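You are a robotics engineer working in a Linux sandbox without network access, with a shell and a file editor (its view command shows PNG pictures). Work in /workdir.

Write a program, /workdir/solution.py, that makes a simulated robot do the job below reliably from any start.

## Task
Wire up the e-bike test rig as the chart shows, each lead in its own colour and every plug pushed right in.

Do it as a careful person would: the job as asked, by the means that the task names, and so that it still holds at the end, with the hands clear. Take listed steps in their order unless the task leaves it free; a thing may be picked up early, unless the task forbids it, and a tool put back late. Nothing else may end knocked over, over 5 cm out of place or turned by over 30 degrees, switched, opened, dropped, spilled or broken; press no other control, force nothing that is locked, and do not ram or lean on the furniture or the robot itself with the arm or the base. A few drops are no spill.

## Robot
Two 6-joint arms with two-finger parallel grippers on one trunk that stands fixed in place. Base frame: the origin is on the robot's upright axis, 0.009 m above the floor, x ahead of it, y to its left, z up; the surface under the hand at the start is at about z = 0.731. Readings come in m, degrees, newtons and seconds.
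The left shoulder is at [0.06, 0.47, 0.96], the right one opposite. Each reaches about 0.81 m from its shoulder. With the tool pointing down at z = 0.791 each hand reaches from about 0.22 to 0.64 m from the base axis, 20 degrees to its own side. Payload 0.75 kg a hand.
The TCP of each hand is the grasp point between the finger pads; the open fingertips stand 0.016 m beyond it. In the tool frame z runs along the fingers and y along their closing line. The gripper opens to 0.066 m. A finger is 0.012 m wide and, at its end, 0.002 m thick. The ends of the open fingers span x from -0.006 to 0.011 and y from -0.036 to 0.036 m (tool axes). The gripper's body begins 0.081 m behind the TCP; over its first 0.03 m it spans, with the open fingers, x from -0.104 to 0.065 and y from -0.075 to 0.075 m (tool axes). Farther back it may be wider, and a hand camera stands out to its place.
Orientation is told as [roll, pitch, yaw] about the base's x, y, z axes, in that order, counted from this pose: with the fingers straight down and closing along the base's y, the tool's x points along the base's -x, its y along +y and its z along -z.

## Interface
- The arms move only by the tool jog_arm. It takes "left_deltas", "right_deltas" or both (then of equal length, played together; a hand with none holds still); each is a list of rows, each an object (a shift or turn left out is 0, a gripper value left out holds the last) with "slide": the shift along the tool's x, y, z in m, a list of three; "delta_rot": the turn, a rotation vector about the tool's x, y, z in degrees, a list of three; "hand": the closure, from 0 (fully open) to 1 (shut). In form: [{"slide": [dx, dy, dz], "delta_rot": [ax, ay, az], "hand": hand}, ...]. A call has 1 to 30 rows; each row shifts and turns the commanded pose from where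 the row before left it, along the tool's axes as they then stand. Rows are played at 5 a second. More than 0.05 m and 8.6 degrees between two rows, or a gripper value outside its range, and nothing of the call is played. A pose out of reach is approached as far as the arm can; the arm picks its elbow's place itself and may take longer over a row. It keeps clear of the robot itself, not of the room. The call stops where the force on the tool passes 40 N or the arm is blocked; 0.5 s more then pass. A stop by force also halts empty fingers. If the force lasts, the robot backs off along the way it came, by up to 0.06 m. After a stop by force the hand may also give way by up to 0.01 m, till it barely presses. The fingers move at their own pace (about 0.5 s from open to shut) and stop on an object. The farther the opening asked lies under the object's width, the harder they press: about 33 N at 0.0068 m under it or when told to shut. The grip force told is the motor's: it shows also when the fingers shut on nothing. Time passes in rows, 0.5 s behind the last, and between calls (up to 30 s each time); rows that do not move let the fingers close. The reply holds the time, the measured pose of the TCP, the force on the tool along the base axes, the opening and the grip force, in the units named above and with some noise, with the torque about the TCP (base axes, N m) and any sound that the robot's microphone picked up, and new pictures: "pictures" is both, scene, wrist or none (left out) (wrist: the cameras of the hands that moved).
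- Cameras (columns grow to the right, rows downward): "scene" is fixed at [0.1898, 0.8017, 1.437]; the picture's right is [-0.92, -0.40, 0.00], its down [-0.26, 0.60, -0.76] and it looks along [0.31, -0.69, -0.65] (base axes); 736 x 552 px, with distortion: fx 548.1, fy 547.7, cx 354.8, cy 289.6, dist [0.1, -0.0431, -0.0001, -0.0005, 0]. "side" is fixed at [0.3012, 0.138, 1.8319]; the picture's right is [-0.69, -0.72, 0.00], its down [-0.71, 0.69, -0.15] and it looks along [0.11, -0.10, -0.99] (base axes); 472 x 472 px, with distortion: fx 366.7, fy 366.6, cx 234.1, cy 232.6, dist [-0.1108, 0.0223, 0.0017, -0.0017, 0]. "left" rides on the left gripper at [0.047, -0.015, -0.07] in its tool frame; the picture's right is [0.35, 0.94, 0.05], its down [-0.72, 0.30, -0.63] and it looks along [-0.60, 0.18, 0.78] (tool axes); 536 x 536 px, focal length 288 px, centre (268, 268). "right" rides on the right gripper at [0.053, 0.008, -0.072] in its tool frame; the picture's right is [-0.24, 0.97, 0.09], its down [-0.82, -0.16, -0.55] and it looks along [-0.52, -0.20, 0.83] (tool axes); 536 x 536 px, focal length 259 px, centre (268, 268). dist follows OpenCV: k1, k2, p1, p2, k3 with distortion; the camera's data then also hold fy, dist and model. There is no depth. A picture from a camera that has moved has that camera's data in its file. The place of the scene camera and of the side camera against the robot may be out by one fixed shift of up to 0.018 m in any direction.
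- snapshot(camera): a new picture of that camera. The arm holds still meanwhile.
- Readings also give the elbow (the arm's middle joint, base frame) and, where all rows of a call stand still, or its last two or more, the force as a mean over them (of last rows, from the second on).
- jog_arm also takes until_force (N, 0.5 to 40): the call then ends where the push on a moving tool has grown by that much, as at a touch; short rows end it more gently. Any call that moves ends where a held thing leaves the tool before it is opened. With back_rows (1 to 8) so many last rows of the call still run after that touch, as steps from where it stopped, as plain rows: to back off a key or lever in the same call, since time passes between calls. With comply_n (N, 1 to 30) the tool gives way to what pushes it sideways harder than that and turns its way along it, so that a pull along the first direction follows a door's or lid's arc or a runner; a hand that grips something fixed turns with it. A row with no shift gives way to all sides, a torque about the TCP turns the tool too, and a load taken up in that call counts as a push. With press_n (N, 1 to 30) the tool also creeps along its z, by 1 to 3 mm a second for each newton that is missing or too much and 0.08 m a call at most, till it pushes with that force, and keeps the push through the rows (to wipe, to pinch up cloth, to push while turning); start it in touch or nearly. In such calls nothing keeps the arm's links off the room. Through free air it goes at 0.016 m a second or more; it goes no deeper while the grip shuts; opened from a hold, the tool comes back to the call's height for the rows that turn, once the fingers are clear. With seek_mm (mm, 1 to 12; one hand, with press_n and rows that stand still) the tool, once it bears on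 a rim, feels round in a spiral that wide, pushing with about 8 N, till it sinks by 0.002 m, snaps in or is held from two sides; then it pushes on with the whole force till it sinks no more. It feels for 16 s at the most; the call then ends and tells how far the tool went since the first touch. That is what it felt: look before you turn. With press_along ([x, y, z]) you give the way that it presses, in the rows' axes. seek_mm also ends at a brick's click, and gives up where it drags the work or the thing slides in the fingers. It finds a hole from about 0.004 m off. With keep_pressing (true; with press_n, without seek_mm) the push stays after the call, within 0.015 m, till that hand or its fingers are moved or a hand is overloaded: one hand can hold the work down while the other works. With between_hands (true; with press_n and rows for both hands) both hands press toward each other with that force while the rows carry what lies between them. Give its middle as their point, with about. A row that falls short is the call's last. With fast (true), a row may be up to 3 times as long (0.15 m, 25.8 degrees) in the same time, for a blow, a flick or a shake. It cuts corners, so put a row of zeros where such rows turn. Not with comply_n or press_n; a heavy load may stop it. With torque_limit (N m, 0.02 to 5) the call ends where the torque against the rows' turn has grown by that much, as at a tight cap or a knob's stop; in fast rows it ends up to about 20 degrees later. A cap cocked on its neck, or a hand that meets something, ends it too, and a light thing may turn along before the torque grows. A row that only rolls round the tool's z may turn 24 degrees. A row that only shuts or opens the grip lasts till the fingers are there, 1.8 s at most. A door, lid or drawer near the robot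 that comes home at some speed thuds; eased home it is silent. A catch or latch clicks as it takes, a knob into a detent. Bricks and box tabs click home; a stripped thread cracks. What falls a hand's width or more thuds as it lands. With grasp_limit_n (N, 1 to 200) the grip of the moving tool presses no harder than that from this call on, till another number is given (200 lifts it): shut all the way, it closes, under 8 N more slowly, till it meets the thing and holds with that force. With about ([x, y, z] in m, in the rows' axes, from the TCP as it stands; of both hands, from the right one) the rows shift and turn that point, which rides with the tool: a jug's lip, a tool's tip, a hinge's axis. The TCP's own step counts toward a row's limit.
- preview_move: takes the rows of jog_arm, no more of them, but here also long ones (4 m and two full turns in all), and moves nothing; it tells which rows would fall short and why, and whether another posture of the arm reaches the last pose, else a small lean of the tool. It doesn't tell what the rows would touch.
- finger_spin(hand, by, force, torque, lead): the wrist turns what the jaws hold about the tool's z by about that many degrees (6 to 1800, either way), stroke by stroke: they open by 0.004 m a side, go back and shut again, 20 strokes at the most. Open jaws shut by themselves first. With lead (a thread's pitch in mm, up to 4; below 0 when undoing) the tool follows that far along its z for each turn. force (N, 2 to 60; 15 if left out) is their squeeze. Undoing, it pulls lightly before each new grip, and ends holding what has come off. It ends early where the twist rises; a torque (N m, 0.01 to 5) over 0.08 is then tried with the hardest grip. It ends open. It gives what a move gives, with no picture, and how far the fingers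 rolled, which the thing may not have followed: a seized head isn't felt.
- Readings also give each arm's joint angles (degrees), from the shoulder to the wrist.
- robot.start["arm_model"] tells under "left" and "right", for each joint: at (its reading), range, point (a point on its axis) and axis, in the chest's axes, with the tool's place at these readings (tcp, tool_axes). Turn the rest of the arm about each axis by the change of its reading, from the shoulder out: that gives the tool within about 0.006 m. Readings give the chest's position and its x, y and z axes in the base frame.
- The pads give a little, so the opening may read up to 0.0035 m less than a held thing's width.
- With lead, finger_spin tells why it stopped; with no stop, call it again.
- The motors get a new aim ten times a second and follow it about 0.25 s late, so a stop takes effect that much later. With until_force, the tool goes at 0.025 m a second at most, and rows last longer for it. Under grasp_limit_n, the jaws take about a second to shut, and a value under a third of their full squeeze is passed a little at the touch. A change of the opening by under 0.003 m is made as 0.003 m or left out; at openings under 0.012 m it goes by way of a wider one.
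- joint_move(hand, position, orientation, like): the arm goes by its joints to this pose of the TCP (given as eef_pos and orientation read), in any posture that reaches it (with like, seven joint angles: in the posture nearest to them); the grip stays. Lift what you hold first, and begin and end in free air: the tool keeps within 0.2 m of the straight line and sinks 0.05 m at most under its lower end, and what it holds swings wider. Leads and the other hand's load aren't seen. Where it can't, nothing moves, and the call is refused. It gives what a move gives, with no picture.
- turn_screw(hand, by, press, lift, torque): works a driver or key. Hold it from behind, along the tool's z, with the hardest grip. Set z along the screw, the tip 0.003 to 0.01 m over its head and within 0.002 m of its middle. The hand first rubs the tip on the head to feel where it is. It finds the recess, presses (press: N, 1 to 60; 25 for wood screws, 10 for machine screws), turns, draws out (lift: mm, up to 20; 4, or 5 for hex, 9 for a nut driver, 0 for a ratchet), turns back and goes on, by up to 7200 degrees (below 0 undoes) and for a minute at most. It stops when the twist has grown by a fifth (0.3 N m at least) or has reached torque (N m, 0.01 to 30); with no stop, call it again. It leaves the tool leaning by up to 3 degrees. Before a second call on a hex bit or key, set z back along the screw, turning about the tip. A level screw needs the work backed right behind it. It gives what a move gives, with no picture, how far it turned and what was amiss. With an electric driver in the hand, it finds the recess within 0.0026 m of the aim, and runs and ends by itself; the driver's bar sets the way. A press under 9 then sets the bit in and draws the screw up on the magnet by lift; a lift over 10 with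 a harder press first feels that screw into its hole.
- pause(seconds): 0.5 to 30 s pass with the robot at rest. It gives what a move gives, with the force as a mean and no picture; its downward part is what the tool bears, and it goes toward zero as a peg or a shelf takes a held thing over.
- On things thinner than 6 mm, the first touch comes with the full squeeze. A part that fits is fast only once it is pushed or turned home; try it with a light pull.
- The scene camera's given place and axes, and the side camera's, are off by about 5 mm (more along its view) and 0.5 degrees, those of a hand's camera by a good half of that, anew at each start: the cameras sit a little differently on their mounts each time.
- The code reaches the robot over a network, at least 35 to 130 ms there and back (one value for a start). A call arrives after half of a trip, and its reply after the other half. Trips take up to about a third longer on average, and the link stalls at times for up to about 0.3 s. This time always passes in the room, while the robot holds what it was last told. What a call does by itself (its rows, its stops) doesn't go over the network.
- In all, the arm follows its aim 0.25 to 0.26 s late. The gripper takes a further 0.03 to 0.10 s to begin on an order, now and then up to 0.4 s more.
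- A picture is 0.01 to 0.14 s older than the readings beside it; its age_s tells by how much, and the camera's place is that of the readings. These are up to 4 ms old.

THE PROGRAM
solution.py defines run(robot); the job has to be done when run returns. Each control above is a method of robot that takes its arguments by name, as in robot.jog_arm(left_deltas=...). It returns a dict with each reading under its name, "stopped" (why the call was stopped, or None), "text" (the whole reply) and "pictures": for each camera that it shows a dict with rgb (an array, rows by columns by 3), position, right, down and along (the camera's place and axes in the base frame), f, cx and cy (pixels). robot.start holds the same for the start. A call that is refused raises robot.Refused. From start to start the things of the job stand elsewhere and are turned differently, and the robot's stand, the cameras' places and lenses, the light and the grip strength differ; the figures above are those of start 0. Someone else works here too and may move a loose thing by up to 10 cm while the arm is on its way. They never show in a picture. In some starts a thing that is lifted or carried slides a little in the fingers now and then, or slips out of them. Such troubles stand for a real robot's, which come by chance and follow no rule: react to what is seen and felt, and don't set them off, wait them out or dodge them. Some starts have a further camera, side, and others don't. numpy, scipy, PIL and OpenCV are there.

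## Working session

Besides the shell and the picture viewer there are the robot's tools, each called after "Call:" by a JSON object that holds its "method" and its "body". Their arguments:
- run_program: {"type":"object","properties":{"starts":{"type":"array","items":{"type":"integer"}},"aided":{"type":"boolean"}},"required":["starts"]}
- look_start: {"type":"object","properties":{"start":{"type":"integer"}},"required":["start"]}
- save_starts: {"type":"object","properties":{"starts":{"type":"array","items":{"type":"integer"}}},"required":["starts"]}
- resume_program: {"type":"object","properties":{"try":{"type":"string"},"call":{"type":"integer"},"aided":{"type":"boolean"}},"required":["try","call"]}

Start 0 reads:
time: 0.0
left_eef_pos: [0.3626, 0.2075, 1.0462]
left_orientation: [0.7, 0.7, -0.1]
left_contact_force: [0.1, 0.6, 0.3]
left_wrist_torque: [0.01, -0.01, 0.01]
left_width: 0.0659
left_finger_force: 0.1
left_joint angles: [40.9, 8.6, 0.0, 81.7, 0.0, 90.6, 40.8]
left_elbow: [0.138, 0.4021, 1.2479]
right_eef_pos: [0.3411, -0.0868, 1.0136]
right_orientation: [-0.8, 0.5, 0.2]
right_contact_force: [0.2, 0.8, -0.1]
right_wrist_torque: [0.01, 0.03, 0.0]
right_width: 0.0659
right_finger_force: 0.1
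right_joint angles: [53.7, 24.5, 0.0, 64.4, 0.0, 92.0, 53.5]
right_elbow: [0.1659, -0.326, 1.2081]
chest position: [-0.0, 0.0, 0.96]
chest axes: [[1.0, 0.0, 0.0], [0.0, 1.0, 0.0], [0.0, 0.0, 1.0]]
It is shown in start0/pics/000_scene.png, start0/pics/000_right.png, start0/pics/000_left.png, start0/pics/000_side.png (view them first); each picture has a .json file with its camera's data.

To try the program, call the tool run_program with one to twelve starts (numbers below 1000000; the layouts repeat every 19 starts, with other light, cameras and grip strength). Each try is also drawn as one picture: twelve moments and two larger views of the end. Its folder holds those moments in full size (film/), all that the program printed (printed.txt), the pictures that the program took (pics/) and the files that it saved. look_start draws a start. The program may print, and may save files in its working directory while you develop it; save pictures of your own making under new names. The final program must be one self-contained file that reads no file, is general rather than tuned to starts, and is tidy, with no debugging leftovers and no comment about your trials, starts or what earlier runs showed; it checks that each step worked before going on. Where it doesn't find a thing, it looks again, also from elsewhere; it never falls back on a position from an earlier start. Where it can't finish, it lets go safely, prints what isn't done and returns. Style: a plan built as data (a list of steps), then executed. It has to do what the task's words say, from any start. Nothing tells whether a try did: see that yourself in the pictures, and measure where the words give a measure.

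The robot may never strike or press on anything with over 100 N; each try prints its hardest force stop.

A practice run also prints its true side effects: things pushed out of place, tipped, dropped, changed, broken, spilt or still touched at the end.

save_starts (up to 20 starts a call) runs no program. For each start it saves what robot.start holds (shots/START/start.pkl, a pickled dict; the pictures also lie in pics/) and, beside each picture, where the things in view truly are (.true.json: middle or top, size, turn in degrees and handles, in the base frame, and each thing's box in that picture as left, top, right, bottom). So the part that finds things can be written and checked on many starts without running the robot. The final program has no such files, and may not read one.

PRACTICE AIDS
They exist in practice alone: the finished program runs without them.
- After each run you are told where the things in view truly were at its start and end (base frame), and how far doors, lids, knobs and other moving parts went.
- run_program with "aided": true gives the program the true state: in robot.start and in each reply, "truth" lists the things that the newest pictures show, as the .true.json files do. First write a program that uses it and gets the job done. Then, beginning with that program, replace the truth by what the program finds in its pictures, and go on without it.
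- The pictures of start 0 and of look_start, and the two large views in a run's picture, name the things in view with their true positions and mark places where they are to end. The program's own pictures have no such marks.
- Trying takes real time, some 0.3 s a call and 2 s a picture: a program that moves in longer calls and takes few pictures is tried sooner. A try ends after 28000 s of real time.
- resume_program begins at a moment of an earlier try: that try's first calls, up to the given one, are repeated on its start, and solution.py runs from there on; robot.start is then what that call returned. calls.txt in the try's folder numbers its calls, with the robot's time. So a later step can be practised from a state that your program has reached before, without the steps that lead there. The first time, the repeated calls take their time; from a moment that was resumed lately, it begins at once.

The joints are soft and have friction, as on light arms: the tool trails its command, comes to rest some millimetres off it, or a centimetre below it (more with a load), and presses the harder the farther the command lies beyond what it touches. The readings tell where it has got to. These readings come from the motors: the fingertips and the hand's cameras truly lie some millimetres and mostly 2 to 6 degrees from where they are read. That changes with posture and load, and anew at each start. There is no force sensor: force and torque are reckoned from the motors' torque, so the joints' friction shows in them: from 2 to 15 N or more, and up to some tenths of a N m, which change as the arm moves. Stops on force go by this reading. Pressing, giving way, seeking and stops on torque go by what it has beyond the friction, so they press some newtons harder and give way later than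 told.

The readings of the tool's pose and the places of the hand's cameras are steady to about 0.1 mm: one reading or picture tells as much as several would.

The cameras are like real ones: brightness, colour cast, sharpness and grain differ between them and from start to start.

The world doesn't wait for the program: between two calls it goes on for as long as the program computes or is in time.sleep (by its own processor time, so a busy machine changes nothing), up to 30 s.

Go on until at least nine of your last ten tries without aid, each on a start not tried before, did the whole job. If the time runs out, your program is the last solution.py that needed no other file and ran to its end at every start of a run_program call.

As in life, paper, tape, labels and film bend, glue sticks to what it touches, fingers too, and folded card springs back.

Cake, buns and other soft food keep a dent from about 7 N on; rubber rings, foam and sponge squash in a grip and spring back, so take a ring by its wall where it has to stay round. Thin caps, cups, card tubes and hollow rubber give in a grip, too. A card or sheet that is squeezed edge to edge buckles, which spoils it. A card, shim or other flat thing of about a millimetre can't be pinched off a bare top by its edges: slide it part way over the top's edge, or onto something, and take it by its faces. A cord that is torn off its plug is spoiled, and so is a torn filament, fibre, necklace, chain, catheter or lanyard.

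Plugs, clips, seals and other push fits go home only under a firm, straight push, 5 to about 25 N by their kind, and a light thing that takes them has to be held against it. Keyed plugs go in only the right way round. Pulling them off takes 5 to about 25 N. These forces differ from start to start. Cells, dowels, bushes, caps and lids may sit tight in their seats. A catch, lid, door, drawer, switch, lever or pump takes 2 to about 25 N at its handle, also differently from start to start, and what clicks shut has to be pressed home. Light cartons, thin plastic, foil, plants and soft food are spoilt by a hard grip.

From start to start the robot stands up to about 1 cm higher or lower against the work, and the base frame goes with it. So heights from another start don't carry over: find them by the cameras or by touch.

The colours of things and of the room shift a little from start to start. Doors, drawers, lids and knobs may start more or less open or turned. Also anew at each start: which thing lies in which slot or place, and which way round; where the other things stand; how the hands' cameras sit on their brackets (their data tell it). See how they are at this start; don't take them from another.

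```bash
cd /workdir; ls -laR . | head -50; cat start0/pics/*.json; nproc; free -g; python3 -V
```

```text
.:
total 16
drwxr-xr-x  4 agent agent 4096 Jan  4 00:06 .
drwxr-xr-x 22 root  root  4096 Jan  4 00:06 ..
drwxr-xr-x  2 agent agent 4096 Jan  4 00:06 pics
drwxr-xr-x  3 agent agent 4096 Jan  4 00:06 start0

./pics:
total 8
drwxr-xr-x 2 agent agent 4096 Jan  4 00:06 .
drwxr-xr-x 4 agent agent 4096 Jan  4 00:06 ..

./start0:
total 12
drwxr-xr-x 3 agent agent 4096 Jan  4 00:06 .
drwxr-xr-x 4 agent agent 4096 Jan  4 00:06 ..
drwxr-xr-x 2 agent agent 4096 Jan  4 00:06 pics

./start0/pics:
total 1928
drwxr-xr-x 2 agent agent   4096 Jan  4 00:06 .
drwxr-xr-x 3 agent agent   4096 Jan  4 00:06 ..
-rw-r--r-- 1 agent agent    197 Jan  1  1970 000_left.json
-rw-r--r-- 1 agent agent 425418 Jan  1  1970 000_left.png
-rw-r--r-- 1 agent agent    200 Jan  1  1970 000_right.json
-rw-r--r-- 1 agent agent 461089 Jan  1  1970 000_right.png
-rw-r--r-- 1 agent agent    273 Jan  1  1970 000_scene.json
-rw-r--r-- 1 agent agent 684905 Jan  1  1970 000_scene.png
-rw-r--r-- 1 agent agent    277 Jan  1  1970 000_side.json
-rw-r--r-- 1 agent agent 371619 Jan  1  1970 000_side.png
{"position": [0.3146, 0.1914, 1.1163], "right": [-0.346, 0.9376, -0.033], "down": [0.7282, 0.2905, 0.6206], "along": [0.5916, 0.1907, -0.7834], "f": 288.5, "cx": 268.0, "cy": 268.0, "age_s": 0.123}{"position": [0.2895, -0.0794, 1.0873], "right": [0.2392, 0.9656, -0.1015], "down": [0.8258, -0.1473, 0.5445], "along": [0.5108, -0.214, -0.8327], "f": 258.6, "cx": 268.0, "cy": 268.0, "age_s": 0.118}{"position": [0.1898, 0.8017, 1.437], "right": [-0.9152, -0.403, 0.0], "down": [-0.2623, 0.5957, -0.7592], "along": [0.306, -0.6948, -0.6509], "f": 548.1, "cx": 354.8, "cy": 289.6, "fy": 547.7, "dist": [0.1, -0.0431, -0.0001, -0.0005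, 0], "model": "radial", "age_s": 0.108}{"position": [0.3012, 0.138, 1.8319], "right": [-0.6944, -0.7196, 0.0], "down": [-0.7115, 0.6866, -0.1495], "along": [0.1076, -0.1038, -0.9888], "f": 366.7, "cx": 234.1, "cy": 232.6, "fy": 366.6, "dist": [-0.1108, 0.0223, 0.0017, -0.0017, 0], "model": "radial", "age_s": 0.114}2
               total        used        free      shared  buff/cache   available
Mem:               3           0           3           0           0           3
Swap:              0           0           0
Python 3.13.15
```

View /workdir/start0/pics/000_scene.png

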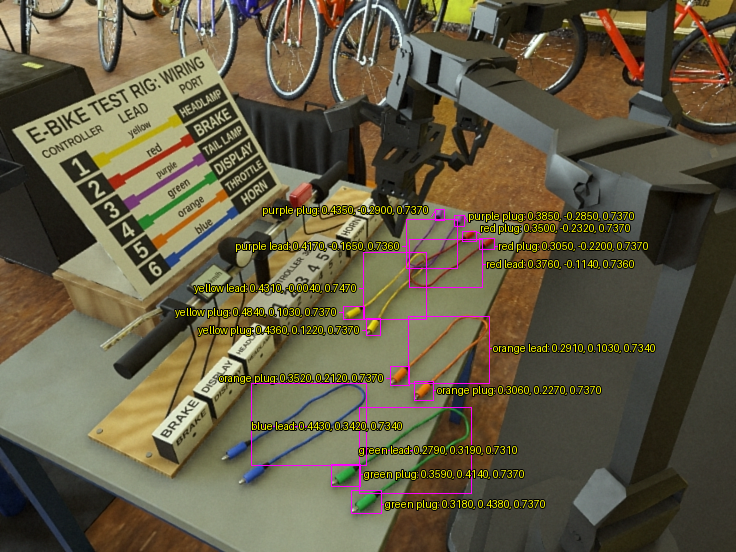

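View /workdir/start0/pics/000_right.png

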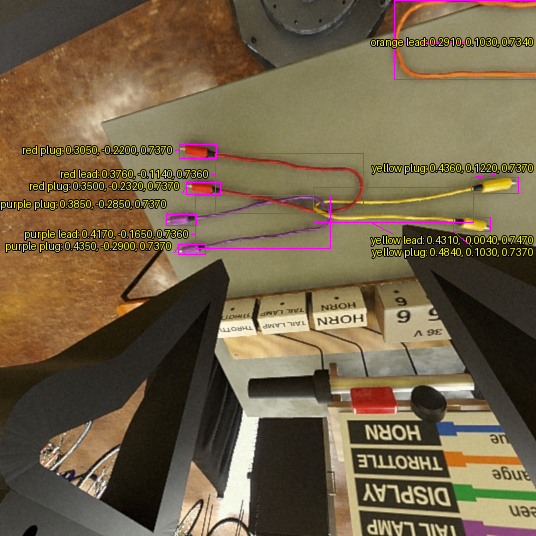

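View /workdir/start0/pics/000_left.png

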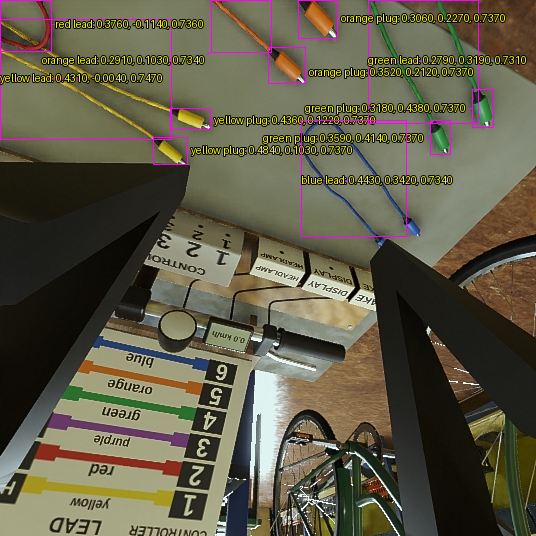

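View /workdir/start0/pics/000_side.png

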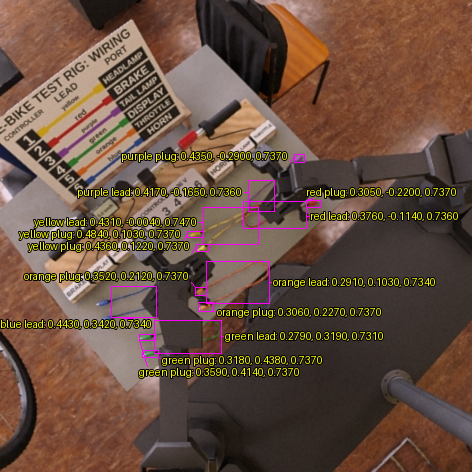

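Call:
{"method": "save_starts", "body": {"starts": [0,1,2,3,4,5,6,7,8,9,10,11,12,13,14,15,16,17,18,19]}}

```text
shots/0: start.pkl, pics/000_scene.true.json, pics/000_right.true.json, pics/000_left.true.json, pics/000_side.true.json
shots/1: start.pkl, pics/000_scene.true.json, pics/000_right.true.json, pics/000_left.true.json, pics/000_side.true.json
shots/2: start.pkl, pics/000_scene.true.json, pics/000_right.true.json, pics/000_left.true.json, pics/000_side.true.json
shots/3: start.pkl, pics/000_scene.true.json, pics/000_right.true.json, pics/000_left.true.json, pics/000_side.true.json
shots/4: start.pkl, pics/000_scene.true.json, pics/000_right.true.json, pics/000_left.true.json, pics/000_side.true.json
shots/5: start.pkl, pics/000_scene.true.json, pics/000_right.true.json, pics/000_left.true.json, pics/000_side.true.json
shots/6: start.pkl, pics/000_scene.true.json, pics/000_right.true.json, pics/000_left.true.json, pics/000_side.true.json
shots/7: start.pkl, pics/000_scene.true.json, pics/000_right.true.json, pics/000_left.true.json, pics/000_side.true.json
shots/8: start.pkl, pics/000_scene.true.json, pics/000_right.true.json, pics/000_left.true.json, pics/000_side.true.json
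shots/9: start.pkl, pics/000_scene.true.json, pics/000_right.true.json, pics/000_left.true.json, pics/000_side.true.json
shots/10: start.pkl, pics/000_scene.true.json, pics/000_right.true.json, pics/000_left.true.json, pics/000_side.true.json
shots/11: start.pkl, pics/000_scene.true.json, pics/000_right.true.json, pics/000_left.true.json, pics/000_side.true.json
shots/12: start.pkl, pics/000_scene.true.json, pics/000_right.true.json, pics/000_left.true.json, pics/000_side.true.json
shots/13: start.pkl, pics/000_scene.true.json, pics/000_right.true.json, pics/000_left.true.json, pics/000_side.true.json
shots/14: start.pkl, pics/000_scene.true.json, pics/000_right.true.json, pics/000_left.true.json, pics/000_side.true.json
shots/15: start.pkl, pics/000_scene.true.json, pics/000_right.true.json, pics/000_left.true.json, pics/000_side.true.json
shots/16: start.pkl, pics/000_scene.true.json, pics/000_right.true.json, pics/000_left.true.json, pics/000_side.true.json
shots/17: start.pkl, pics/000_scene.true.json, pics/000_right.true.json, pics/000_left.true.json, pics/000_side.true.json
shots/18: start.pkl, pics/000_scene.true.json, pics/000_right.true.json, pics/000_left.true.json, pics/000_side.true.json
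shots/19: start.pkl, pics/000_scene.true.json, pics/000_right.true.json, pics/000_left.true.json, pics/000_side.true.json
```

```bash
cd /workdir; ls -la shots/0 shots/0/pics; cat shots/0/pics/000_scene.true.json; echo; python3 -c "
import pickle
d=pickle.load(open('shots/0/start.pkl','rb'))
for k,v in d.items():
    if k=='pictures':
        for c,p in v.items(): print(c,{a:(b if a!='rgb' else b.shape) for a,b in p.items()})
    else: print(k,repr(v))
"; pip list 2>/dev/null; which gcc g++ cc; fc-list | head -20
```

```text
shots/0:
total 3544
drwxr-xr-x  3 agent agent    4096 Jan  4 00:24 .
drwxr-xr-x 22 agent agent    4096 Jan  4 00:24 ..
drwxr-xr-x  2 agent agent    4096 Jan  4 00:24 pics
-rw-r--r--  1 agent agent 3616187 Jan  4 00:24 start.pkl

shots/0/pics:
total 1940
drwxr-xr-x 2 agent agent   4096 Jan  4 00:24 .
drwxr-xr-x 3 agent agent   4096 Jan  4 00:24 ..
-rw-r--r-- 1 agent agent    197 Jan  1  1970 000_left.json
-rw-r--r-- 1 agent agent 423397 Jan  1  1970 000_left.png
-rw-r--r-- 1 agent agent   2839 Jan  1  1970 000_left.true.json
-rw-r--r-- 1 agent agent    200 Jan  1  1970 000_right.json
-rw-r--r-- 1 agent agent 470071 Jan  1  1970 000_right.png
-rw-r--r-- 1 agent agent   2827 Jan  1  1970 000_right.true.json
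-rw-r--r-- 1 agent agent    273 Jan  1  1970 000_scene.json
-rw-r--r-- 1 agent agent 682616 Jan  1  1970 000_scene.png
-rw-r--r-- 1 agent agent   3004 Jan  1  1970 000_scene.true.json
-rw-r--r-- 1 agent agent    277 Jan  1  1970 000_side.json
-rw-r--r-- 1 agent agent 360828 Jan  1  1970 000_side.png
-rw-r--r-- 1 agent agent   2946 Jan  1  1970 000_side.true.json
{"time_s": 0.0, "things": [{"name": "yellow lead", "centre": [0.431, -0.004, 0.747], "corners": [[0.406, -0.09, 0.751], [0.407, -0.09, 0.756], [0.474, 0.084, 0.737], [0.435, 0.1, 0.737]], "top_z": 0.779, "box": [363, 252, 426, 319]}, {"name": "yellow plug", "centre": [0.436, 0.122, 0.737], "size": [0.013, 0.012, 0.048], "yaw": -4.0, "tilt": 90, "foot_top_z": [0.731, 0.743], "box": [366, 318, 380, 335]}, {"name": "yellow plug", "centre": [0.484, 0.103, 0.737], "size": [0.013, 0.012, 0.048], "yaw": -26.0, "tilt": 90, "foot_top_z": [0.731, 0.743], "box": [343, 306, 364, 319]}, {"name": "red lead", "centre": [0.376, -0.114, 0.736], "corners": [[0.314, -0.2, 0.737], [0.359, -0.212, 0.737], [0.421, -0.042, 0.737], [0.389, -0.029, 0.734]], "top_z": 0.738, "box": [409, 239, 482, 287]}, {"name": "red plug", "centre": [0.305, -0.22, 0.737], "size": [0.013, 0.012, 0.048], "yaw": 156.0, "tilt": 90, "foot_top_z": [0.73, 0.745], "box": [479, 238, 494, 249]}, {"name": "red plug", "centre": [0.35, -0.232, 0.737], "size": [0.013, 0.012, 0.048], "yaw": 158.0, "tilt": 90, "foot_top_z": [0.73, 0.745], "box": [462, 231, 476, 241]}, {"name": "purple lead", "centre": [0.417, -0.165, 0.736], "corners": [[0.405, -0.081, 0.741], [0.388, -0.264, 0.737], [0.435, -0.268, 0.737], [0.441, -0.081, 0.74]], "top_z": 0.742, "box": [406, 219, 457, 268]}, {"name": "purple plug", "centre": [0.385, -0.285, 0.737], "size": [0.013, 0.012, 0.048], "yaw":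 173.0, "tilt": 90, "foot_top_z": [0.731, 0.744], "box": [454, 215, 464, 226]}, {"name": "purple plug", "centre": [0.435, -0.29, 0.737], "size": [0.013, 0.012, 0.048], "yaw": -1.0, "tilt": 90, "foot_top_z": [0.731, 0.744], "box": [435, 209, 444, 220]}, {"name": "green lead", "centre": [0.279, 0.319, 0.731], "corners": [[0.222, 0.255, 0.718], [0.252, 0.237, 0.729], [0.348, 0.395, 0.737], [0.307, 0.419, 0.737]], "top_z": 0.737, "box": [359, 407, 471, 493]}, {"name": "green plug", "centre": [0.318, 0.438, 0.737], "size": [0.013, 0.012, 0.048], "yaw": -30.0, "tilt": 90, "foot_top_z": [0.729, 0.745], "box": [351, 490, 381, 513]}, {"name": "green plug", "centre": [0.359, 0.414, 0.737], "size": [0.013, 0.012, 0.048], "yaw": -30.0, "tilt": 90, "foot_top_z": [0.729, 0.745], "box": [331, 464, 360, 486]}, {"name": "orange lead", "centre": [0.291, 0.103, 0.734], "corners": [[0.248, 0.028, 0.733], [0.289, 0.024, 0.733], [0.345, 0.192, 0.737], [0.299, 0.206, 0.737]], "top_z": 0.738, "box": [408, 316, 489, 383]}, {"name": "orange plug", "centre": [0.306, 0.227, 0.737], "size": [0.013, 0.012, 0.048], "yaw": -18.0, "tilt": 90, "foot_top_z": [0.731, 0.744], "box": [414, 381, 433, 400]}, {"name": "orange plug", "centre": [0.352, 0.212, 0.737], "size": [0.013, 0.012, 0.048], "yaw": -14.0, "tilt": 90, "foot_top_z": [0.731, 0.744], "box": [390, 366, 409, 385]}, {"name": "blue lead", "centre": [0.443, 0.342, 0.734], "corners": [[0.389, 0.275, 0.733], [0.421, 0.259, 0.733], [0.511, 0.421, 0.737], [0.468, 0.442, 0.737]], "top_z": 0.738, "box": [251, 383, 366, 465]}]}
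stopped None
text 'time: 0.0\nleft_eef_pos: [0.3626, 0.2075, 1.0462]\nleft_orientation: [0.7, 0.7, -0.1]\nleft_contact_force: [0.1, 0.6, 0.3]\nleft_wrist_torque: [0.01, -0.01, 0.01]\nleft_width: 0.0659\nleft_finger_force: 0.1\nleft_joint angles: [40.9, 8.6, 0.0, 81.7, 0.0, 90.6, 40.8]\nleft_elbow: [0.138, 0.4021, 1.2479]\nright_eef_pos: [0.3411, -0.0868, 1.0136]\nright_orientation: [-0.8, 0.5, 0.2]\nright_contact_force: [0.2, 0.8, -0.1]\nright_wrist_torque: [0.01, 0.03, 0.0]\nright_width: 0.0659\nright_finger_force: 0.1\nright_joint angles: [53.7, 24.5, 0.0, 64.4, 0.0, 92.0, 53.5]\nright_elbow: [0.1659, -0.326, 1.2081]\nchest position: [-0.0, 0.0, 0.96]\nchest axes: [[1.0, 0.0, 0.0], [0.0, 1.0, 0.0], [0.0, 0.0, 1.0]]'
time 0.0
left_eef_pos [0.3626, 0.2075, 1.0462]
left_orientation [0.7, 0.7, -0.1]
left_contact_force [0.1, 0.6, 0.3]
left_wrist_torque [0.01, -0.01, 0.01]
left_width 0.0659
left_finger_force 0.1
left_joint angles [40.9, 8.6, 0.0, 81.7, 0.0, 90.6, 40.8]
left_elbow [0.138, 0.4021, 1.2479]
right_eef_pos [0.3411, -0.0868, 1.0136]
right_orientation [-0.8, 0.5, 0.2]
right_contact_force [0.2, 0.8, -0.1]
right_wrist_torque [0.01, 0.03, 0.0]
right_width 0.0659
right_finger_force 0.1
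right_joint angles [53.7, 24.5, 0.0, 64.4, 0.0, 92.0, 53.5]
right_elbow [0.1659, -0.326, 1.2081]
chest position [-0.0, 0.0, 0.96]
chest axes [[1.0, 0.0, 0.0], [0.0, 1.0, 0.0], [0.0, 0.0, 1.0]]
scene {'position': array([0.1898, 0.8017, 1.437 ]), 'right': array([-0.9152, -0.403 ,  0.    ]), 'down': array([-0.2623,  0.5957, -0.7592]), 'along': array([ 0.306 , -0.6948, -0.6509]), 'f': 548.1, 'cx': 354.8, 'cy': 289.6, 'fy': 547.7, 'dist': array([ 0.1   , -0.0431, -0.0001, -0.0005,  0.    ]), 'model': 'radial', 'age_s': 0.108, 'rgb': (552, 736, 3)}
right {'position': array([ 0.2895, -0.0794,  1.0873]), 'right': array([ 0.2392,  0.9656, -0.1015]), 'down': array([ 0.8258, -0.1473,  0.5445]), 'along': array([ 0.5108, -0.214 , -0.8327]), 'f': 258.6, 'cx': 268.0, 'cy': 268.0, 'age_s': 0.118, 'rgb': (536, 536, 3)}
left {'position': array([0.3146, 0.1914, 1.1163]), 'right': array([-0.346 ,  0.9376, -0.033 ]), 'down': array([0.7282, 0.2905, 0.6206]), 'along': array([ 0.5916,  0.1907, -0.7834]), 'f': 288.5, 'cx': 268.0, 'cy': 268.0, 'age_s': 0.123, 'rgb': (536, 536, 3)}
side {'position': array([0.3012, 0.138 , 1.8319]), 'right': array([-0.6944, -0.7196,  0.    ]), 'down': array([-0.7115,  0.6866, -0.1495]), 'along': array([ 0.1076, -0.1038, -0.9888]), 'f': 366.7, 'cx': 234.1, 'cy': 232.6, 'fy': 366.6, 'dist': array([-0.1108,  0.0223,  0.0017, -0.0017,  0.    ]), 'model': 'radial', 'age_s': 0.114, 'rgb': (472, 472, 3)}
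arm_model {'left': {'at': [40.95, 8.62, 0.0, 81.73, -0.02, 90.63, 40.84], 'range': [[-175.0, 175.0], [-104.0, 70.0], [0.0, 0.0], [2.0, 178.0], [-175.0, 175.0], [-105.0, 126.0], [-175.0, 175.0]], 'point': [[0.06, 0.47, -0.0481], [0.06, 0.47, 0.0], [0.06, 0.47, 0.0], [0.1384, 0.402, 0.2877], [0.2895, 0.2709, 0.2865], [0.365, 0.2054, 0.2859], [0.3637, 0.2065, 0.1812]], 'axis': [[0.0, 0.0, -1.0], [0.6554, 0.7553, 0.0], [0.0, 0.0, 0.0], [0.6554, 0.7553, 0.0], [-0.7553, 0.6553, 0.006], [0.6554, 0.7553, 0.0003], [0.0126, -0.0114, 0.9999]], 'slides': [False, False, False, False, False, False, False], 'tcp': [0.3626, 0.2076, 0.0862], 'tool_axes': [[-0.9999, 0.0011, 0.0118], [0.0012, 0.9999, 0.0114], [-0.0118, 0.0114, -0.9999]]}, 'right': {'at': [53.75, 24.55, 0.0, 64.45, -0.02, 92.02, 53.46], 'range': [[-175.0, 175.0], [-104.0, 70.0], [0.0, 0.0], [2.0, 178.0], [-175.0, 175.0], [-105.0, 126.0], [-175.0, 175.0]], 'point': [[0.06, -0.47, -0.048], [0.06, -0.47, 0.0], [0.06, -0.47, 0.0], [0.1657, -0.3258, 0.2481], [0.284, -0.1645, 0.2516], [0.3431, -0.0839, 0.2534], [0.342, -0.0854, 0.1487]], 'axis': [[0.0, 0.0, 1.0], [-0.8064, 0.5913, 0.0], [0.0, 0.0, 0.0], [-0.8064, 0.5913, 0.0], [0.5913, 0.8063, 0.0175], [-0.8064, 0.5914, -0.0003], [-0.0102, -0.0144, -0.9998]], 'slides': [False, False, False, False, False, False, False], 'tcp': [0.3412, -0.0868, 0.0537], 'tool_axes': [[-0.9999, -0.0041, 0.0095], [-0.0042, 0.9999, -0.0143], [-0.0094, -0.0144, -0.9999]]}}which: no gcc in (/usr/local/sbin:/usr/local/bin:/usr/sbin:/usr/bin:/sbin:/bin)
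which: no g++ in (/usr/local/sbin:/usr/local/bin:/usr/sbin:/usr/bin:/sbin:/bin)
which: no cc in (/usr/local/sbin:/usr/local/bin:/usr/sbin:/usr/bin:/sbin:/bin)
bash: fc-list: command not found
```

View /workdir/tmp/m.jpg

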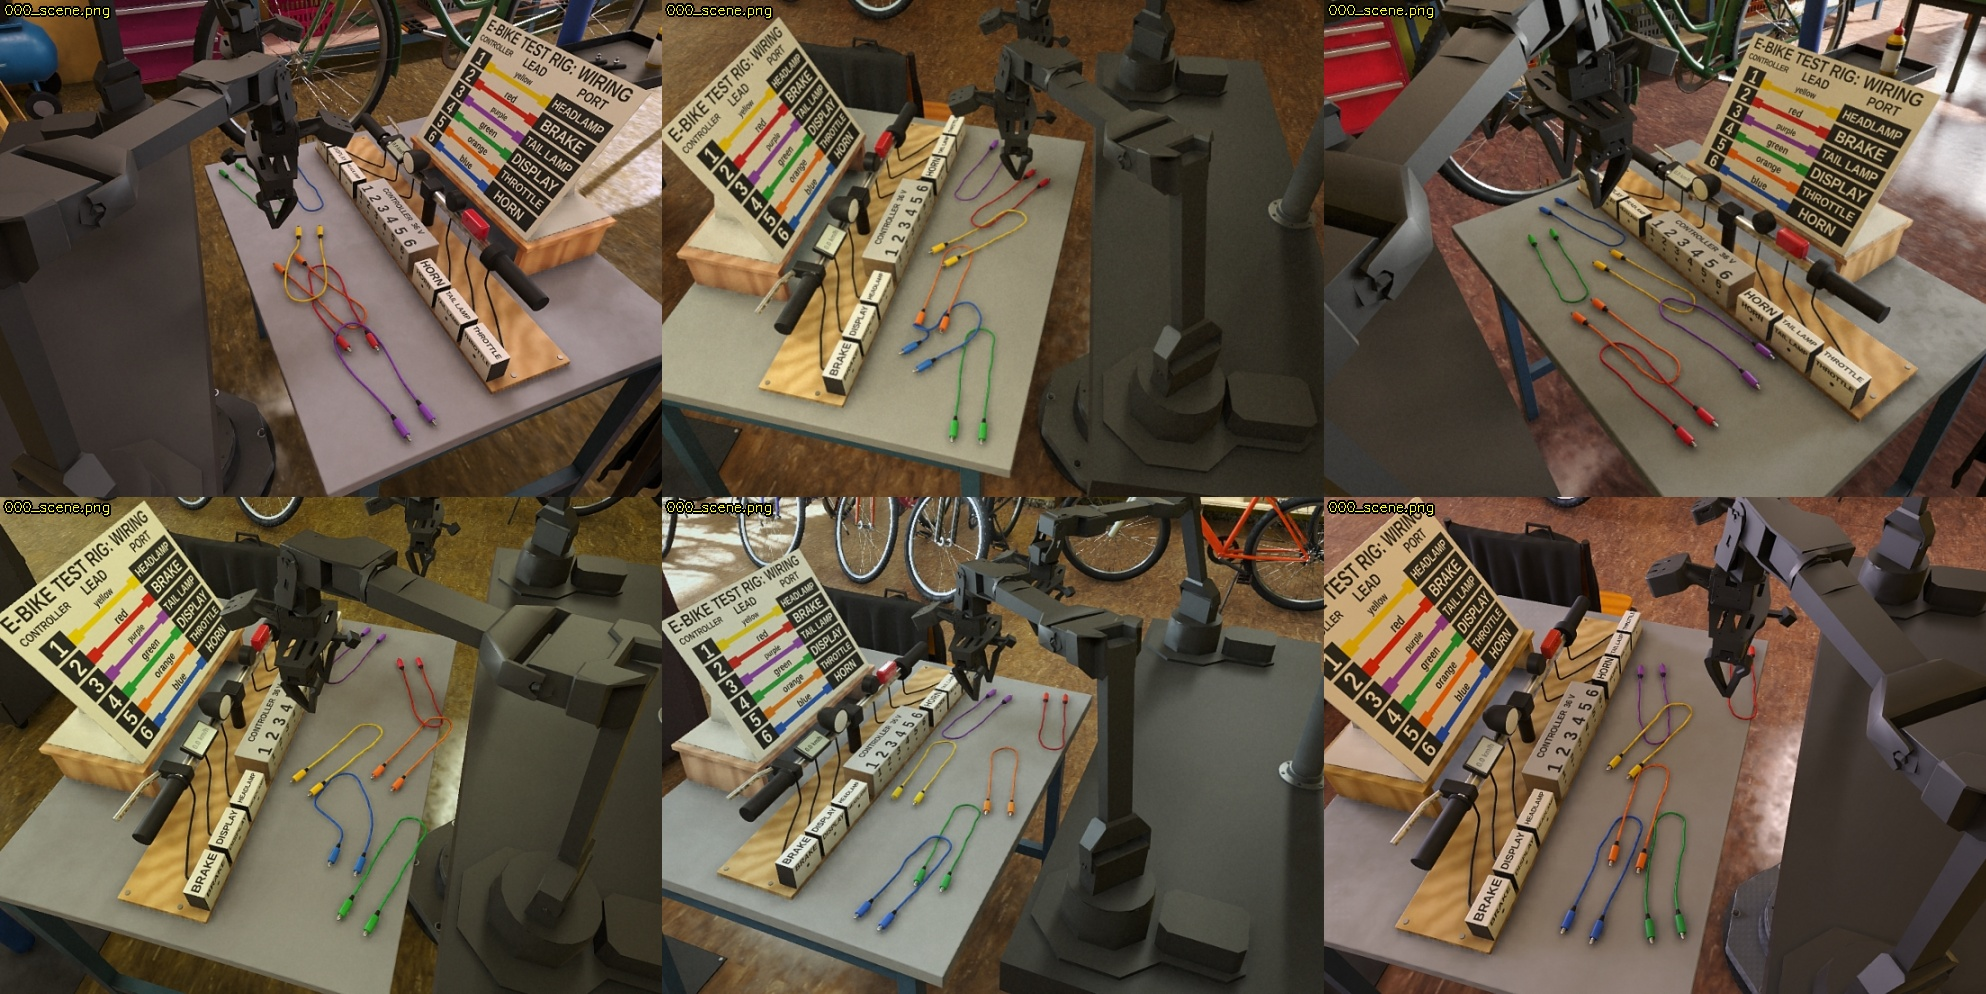

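```bash
cd /workdir; python3 tmp/mont.py tmp/m.jpg 4 0.68 shots/{7,8,9,10,11,12,13,14,15,16,17,18}/pics/000_scene.png; python3 - <<'E'
import json,glob,collections
c=collections.Counter()
for f in glob.glob('shots/*/pics/*.true.json'):
    for t in json.load(open(f))['things']: c[t['name']]+=1
print(c)
E
```

```text
Counter({'yellow plug': 160, 'red plug': 160, 'purple plug': 160, 'green plug': 160, 'orange plug': 160, 'yellow lead': 80, 'red lead': 80, 'purple lead': 80, 'green lead': 80, 'orange lead': 80, 'blue lead': 80})
```

View /workdir/tmp/m.jpg

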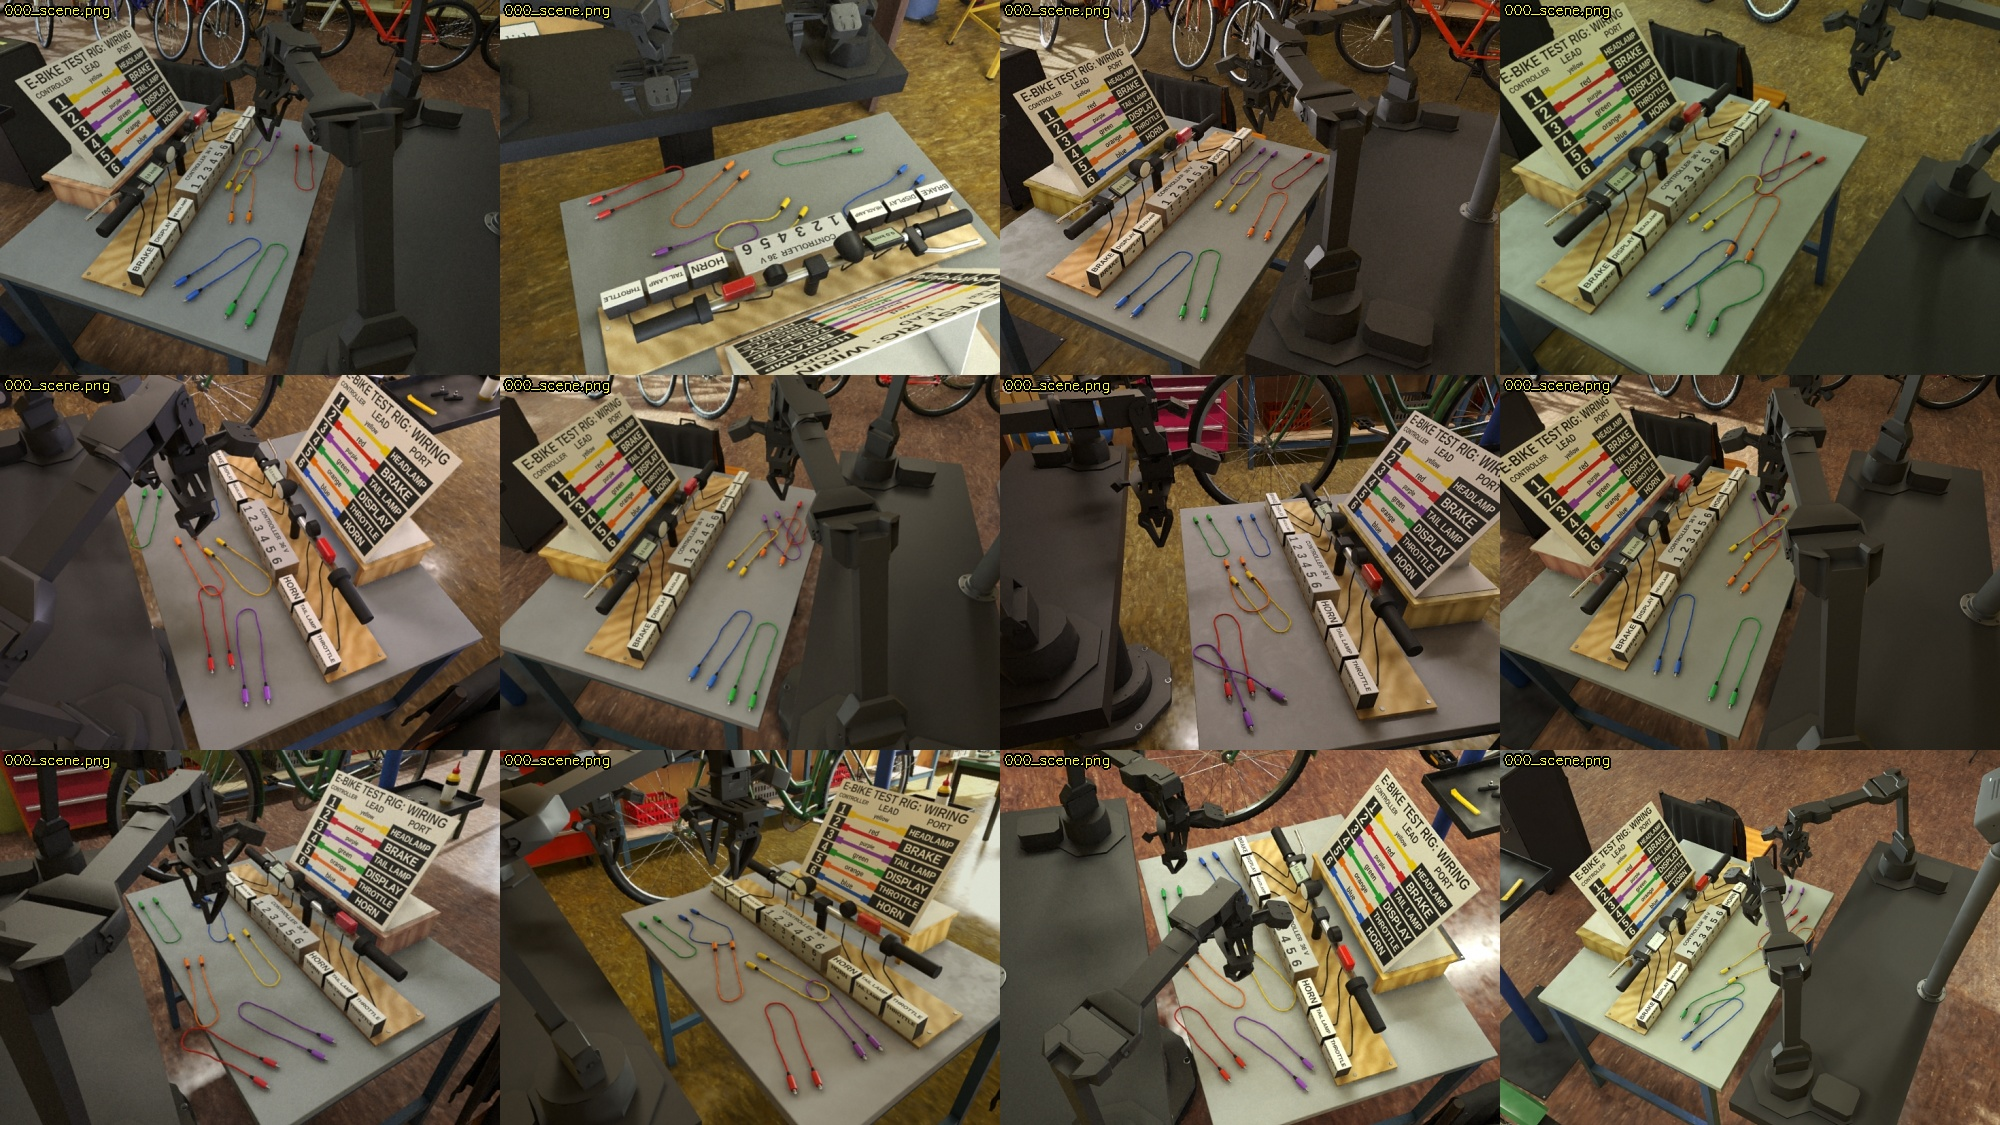

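```bash
cd /workdir; python3 - <<'E'
import pickle,json,numpy as np
from scipy.spatial.transform import Rotation as Rot
np.set_printoptions(precision=3,suppress=True,linewidth=200)
for s in range(20):
    d=pickle.load(open(f'shots/{s}/start.pkl','rb'))
    P=d.get('pictures',d)
    o=f'{s} '
    for h in('left','right'):
        R=Rot.from_euler('xyz',d[h+'_orientation'],degrees=True).as_matrix()@np.diag([-1,1,-1])
        c=P[h]
        o+=f"{R.T@(c['position']-d[h+'_eef_pos'])} al{np.round(R.T@c['along'],2)} f{c['f']:.0f} {c['rgb'].shape[0]} | "
    print(o,'side' in P, P['scene']['position'])
print(list(d.keys()))
for s in range(19):
    T=json.load(open(f'shots/{s}/pics/000_scene.true.json'))['things']
    print(s,' '.join(f"{t['name'][:1]}({t['centre'][0]:.2f},{t['centre'][1]:.2f},{t['centre'][2]:.3f})" for t in T if 'plug' in t['name'] ))
E
```

```text
0 [ 0.049 -0.015 -0.07 ] al[-0.6   0.18  0.78] f288 536 | [ 0.052  0.007 -0.073] al[-0.52 -0.2   0.83] f259 536 |  True [0.19  0.802 1.437]
1 [ 0.05  -0.009 -0.068] al[-0.59  0.1   0.8 ] f288 536 | [ 0.05   0.018 -0.075] al[-0.59 -0.18  0.79] f270 536 |  True [ 0.27  -0.731  1.473]
2 [ 0.048 -0.017 -0.071] al[-0.56  0.15  0.82] f282 536 | [ 0.054  0.009 -0.07 ] al[-0.54 -0.11  0.83] f276 536 |  True [0.279 1.063 1.732]
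3 [ 0.054 -0.016 -0.069] al[-0.61  0.11  0.79] f297 536 | [ 0.049  0.007 -0.072] al[-0.52 -0.19  0.83] f256 536 |  True [ 0.11  -0.74   1.431]
4 [ 0.057 -0.016 -0.072] al[-0.61  0.16  0.78] f250 536 | [ 0.051  0.013 -0.075] al[-0.52 -0.21  0.83] f259 536 |  True [0.255 0.802 1.525]
5 [ 0.053 -0.01  -0.071] al[-0.59  0.17  0.79] f272 536 | [ 0.054  0.012 -0.074] al[-0.56 -0.18  0.81] f252 536 |  True [-0.002  1.177  1.621]
6 [ 0.05  -0.008 -0.07 ] al[-0.55  0.11  0.83] f294 536 | [ 0.053  0.007 -0.072] al[-0.6  -0.15  0.79] f279 536 |  True [0.242 0.752 1.577]
7 [ 0.051 -0.011 -0.07 ] al[-0.55  0.08  0.83] f288 536 | [ 0.054  0.009 -0.071] al[-0.59 -0.2   0.78] f310 536 |  True [0.15  0.725 1.444]
8 [ 0.056 -0.01  -0.068] al[-0.63  0.19  0.75] f276 536 | [ 0.048  0.016 -0.072] al[-0.64 -0.13  0.76] f283 536 |  True [ 1.025 -0.086  1.615]
9 [ 0.049 -0.01  -0.073] al[-0.52  0.15  0.84] f296 536 | [ 0.05   0.017 -0.073] al[-0.59 -0.2   0.79] f280 536 |  True [-0.038  1.157  1.612]
10 [ 0.051 -0.017 -0.07 ] al[-0.58  0.21  0.78] f258 536 | [ 0.051  0.014 -0.073] al[-0.55 -0.14  0.82] f251 536 |  True [-0.018  0.472  1.666]
11 [ 0.049 -0.009 -0.07 ] al[-0.55  0.14  0.82] f283 536 | [ 0.054  0.008 -0.073] al[-0.58 -0.13  0.8 ] f265 536 |  True [ 0.224 -0.692  1.588]
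12 [ 0.055 -0.017 -0.07 ] al[-0.58  0.15  0.8 ] f252 536 | [ 0.052  0.014 -0.069] al[-0.6  -0.22  0.77] f292 536 |  True [0.183 0.71  1.538]
13 [ 0.057 -0.016 -0.071] al[-0.58  0.08  0.81] f291 536 | [ 0.05  0.01 -0.07] al[-0.56 -0.12  0.82] f288 536 |  True [ 0.334 -1.005  1.427]
14 [ 0.053 -0.01  -0.071] al[-0.6   0.19  0.78] f309 536 | [ 0.051  0.01  -0.072] al[-0.57 -0.22  0.79] f302 536 |  True [0.146 0.63  1.526]
15 [ 0.055 -0.014 -0.07 ] al[-0.5   0.17  0.85] f304 536 | [ 0.055  0.01  -0.075] al[-0.54 -0.17  0.83] f265 536 |  True [ 0.164 -0.717  1.472]
16 [ 0.056 -0.009 -0.073] al[-0.58  0.15  0.8 ] f293 536 | [ 0.043  0.016 -0.071] al[-0.59 -0.14  0.79] f262 536 |  True [ 0.028 -0.931  1.407]
17 [ 0.05  -0.016 -0.069] al[-0.53  0.08  0.84] f277 536 | [ 0.051  0.018 -0.075] al[-0.6  -0.2   0.77] f306 536 |  True [ 0.248 -0.761  1.925]
18 [ 0.05  -0.018 -0.07 ] al[-0.61  0.2   0.76] f256 536 | [ 0.054  0.019 -0.072] al[-0.5  -0.18  0.85] f256 536 |  True [-0.129  1.014  2.193]
19 [ 0.049 -0.019 -0.069] al[-0.54  0.2   0.82] f267 536 | [ 0.05   0.008 -0.073] al[-0.54 -0.07  0.84] f258 536 |  True [ 0.09  -0.77   1.469]
['stopped', 'text', 'time', 'left_eef_pos', 'left_orientation', 'left_contact_force', 'left_wrist_torque', 'left_width', 'left_finger_force', 'left_joint angles', 'left_elbow', 'right_eef_pos', 'right_orientation', 'right_contact_force', 'right_wrist_torque', 'right_width', 'right_finger_force', 'right_joint angles', 'right_elbow', 'chest position', 'chest axes', 'pictures', 'arm_model']
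0 y(0.44,0.12,0.737) y(0.48,0.10,0.737) r(0.30,-0.22,0.737) r(0.35,-0.23,0.737) p(0.39,-0.28,0.737) p(0.43,-0.29,0.737) g(0.32,0.44,0.737) g(0.36,0.41,0.737) o(0.31,0.23,0.737) o(0.35,0.21,0.737)
1 y(0.39,0.09,0.745) y(0.43,0.08,0.745) r(0.40,-0.23,0.745) r(0.45,-0.24,0.745) p(0.44,-0.40,0.745) p(0.49,-0.39,0.745) g(0.25,0.37,0.745) g(0.29,0.39,0.745) o(0.33,-0.01,0.745) o(0.37,0.00,0.745)
2 y(0.46,0.12,0.737) y(0.49,0.08,0.737) r(0.29,-0.16,0.737) r(0.32,-0.19,0.737) p(0.37,-0.27,0.737) p(0.42,-0.29,0.737) g(0.34,0.49,0.737) g(0.39,0.50,0.737) o(0.45,0.28,0.737) o(0.49,0.28,0.737)
3 y(0.45,0.02,0.743) y(0.49,0.03,0.743) r(0.37,-0.39,0.743) r(0.42,-0.38,0.743) p(0.52,-0.36,0.743) p(0.58,-0.33,0.743) g(0.36,0.17,0.743) g(0.41,0.17,0.743) o(0.35,-0.09,0.743) o(0.39,-0.08,0.743)
4 y(0.44,0.28,0.746) y(0.48,0.26,0.746) r(0.31,-0.15,0.746) r(0.35,-0.14,0.746) p(0.42,-0.23,0.746) p(0.47,-0.24,0.746) g(0.28,0.50,0.746) g(0.33,0.49,0.746) o(0.29,0.22,0.746) o(0.34,0.20,0.746)
5 y(0.49,0.23,0.743) y(0.54,0.23,0.743) r(0.32,-0.25,0.743) r(0.36,-0.24,0.743) p(0.45,-0.20,0.743) p(0.50,-0.21,0.743) g(0.34,0.42,0.743) g(0.39,0.42,0.743) o(0.30,0.19,0.743) o(0.35,0.20,0.743)
6 y(0.47,0.12,0.740) y(0.51,0.10,0.740) r(0.32,-0.30,0.740) r(0.36,-0.29,0.740) p(0.49,-0.18,0.740) p(0.54,-0.16,0.740) g(0.31,0.38,0.740) g(0.35,0.40,0.740) o(0.40,0.29,0.740) o(0.45,0.29,0.740)
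7 y(0.46,0.01,0.752) y(0.49,0.00,0.751) r(0.31,-0.27,0.751) r(0.35,-0.26,0.751) p(0.44,-0.32,0.751) p(0.49,-0.33,0.751) g(0.28,0.38,0.751) g(0.33,0.38,0.751) o(0.39,0.11,0.751) o(0.43,0.13,0.751)
8 y(0.44,0.17,0.740) y(0.48,0.21,0.740) r(0.32,-0.25,0.740) r(0.36,-0.24,0.740) p(0.50,-0.13,0.740) p(0.54,-0.12,0.740) g(0.28,0.41,0.740) g(0.33,0.41,0.740) o(0.29,0.07,0.740) o(0.33,0.10,0.740)
9 y(0.42,0.09,0.737) y(0.47,0.09,0.737) r(0.26,-0.26,0.737) r(0.31,-0.27,0.737) p(0.41,-0.24,0.737) p(0.46,-0.25,0.737) g(0.33,0.47,0.737) g(0.38,0.48,0.737) o(0.29,0.17,0.737) o(0.34,0.17,0.737)
10 y(0.54,-0.16,0.755) y(0.58,-0.16,0.755) r(0.42,-0.53,0.756) r(0.47,-0.53,0.756) p(0.55,-0.59,0.756) p(0.59,-0.57,0.756) g(0.36,0.06,0.756) g(0.41,0.07,0.756) o(0.40,-0.14,0.756) o(0.45,-0.13,0.756)
11 y(0.38,-0.05,0.740) y(0.42,-0.03,0.740) r(0.28,-0.36,0.740) r(0.32,-0.37,0.740) p(0.32,-0.46,0.740) p(0.36,-0.47,0.740) g(0.27,0.25,0.740) g(0.31,0.23,0.740) o(0.31,0.02,0.740) o(0.36,0.03,0.740)
12 y(0.39,0.01,0.738) y(0.43,-0.01,0.738) r(0.24,-0.37,0.738) r(0.28,-0.36,0.738) p(0.35,-0.28,0.738) p(0.39,-0.25,0.739) g(0.27,0.38,0.738) g(0.32,0.38,0.738) o(0.29,-0.07,0.739) o(0.35,-0.09,0.738)
13 y(0.47,-0.24,0.756) y(0.52,-0.23,0.756) r(0.40,-0.57,0.756) r(0.44,-0.57,0.756) p(0.42,-0.64,0.756) p(0.49,-0.59,0.756) g(0.40,0.09,0.756) g(0.45,0.10,0.756) o(0.46,-0.16,0.756) o(0.51,-0.16,0.756)
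14 y(0.38,-0.05,0.738) y(0.44,-0.07,0.737) r(0.28,-0.30,0.737) r(0.34,-0.32,0.737) p(0.40,-0.37,0.737) p(0.46,-0.34,0.737) g(0.26,0.36,0.737) g(0.31,0.36,0.737) o(0.34,0.06,0.737) o(0.39,0.05,0.737)
15 y(0.45,0.08,0.742) y(0.50,0.09,0.742) r(0.35,-0.35,0.741) r(0.38,-0.32,0.741) p(0.48,-0.34,0.742) p(0.52,-0.32,0.742) g(0.25,0.35,0.742) g(0.29,0.35,0.742) o(0.30,0.03,0.742) o(0.34,0.03,0.742)
16 y(0.51,-0.28,0.756) y(0.56,-0.26,0.756) r(0.37,-0.59,0.756) r(0.41,-0.62,0.756) p(0.52,-0.62,0.756) p(0.56,-0.62,0.756) g(0.37,0.07,0.756) g(0.41,0.07,0.756) o(0.48,-0.15,0.756) o(0.52,-0.17,0.756)
17 y(0.41,-0.01,0.738) y(0.45,0.02,0.738) r(0.31,-0.32,0.738) r(0.35,-0.30,0.738) p(0.48,-0.38,0.738) p(0.51,-0.34,0.738) g(0.24,0.27,0.738) g(0.29,0.27,0.738) o(0.26,0.01,0.738) o(0.30,0.05,0.738)
18 y(0.40,0.20,0.742) y(0.44,0.18,0.742) r(0.29,-0.16,0.742) r(0.34,-0.18,0.742) p(0.36,-0.29,0.742) p(0.40,-0.28,0.742) g(0.42,0.39,0.742) g(0.47,0.39,0.742) o(0.27,0.08,0.742) o(0.32,0.07,0.742)
```

```bash
cd /workdir; python3 tmp/mont.py tmp/m.jpg 3 1.1 shots/{3,8,13}/pics/000_left.png shots/{3,8,13}/pics/000_right.png
```

```text
(no output)
```

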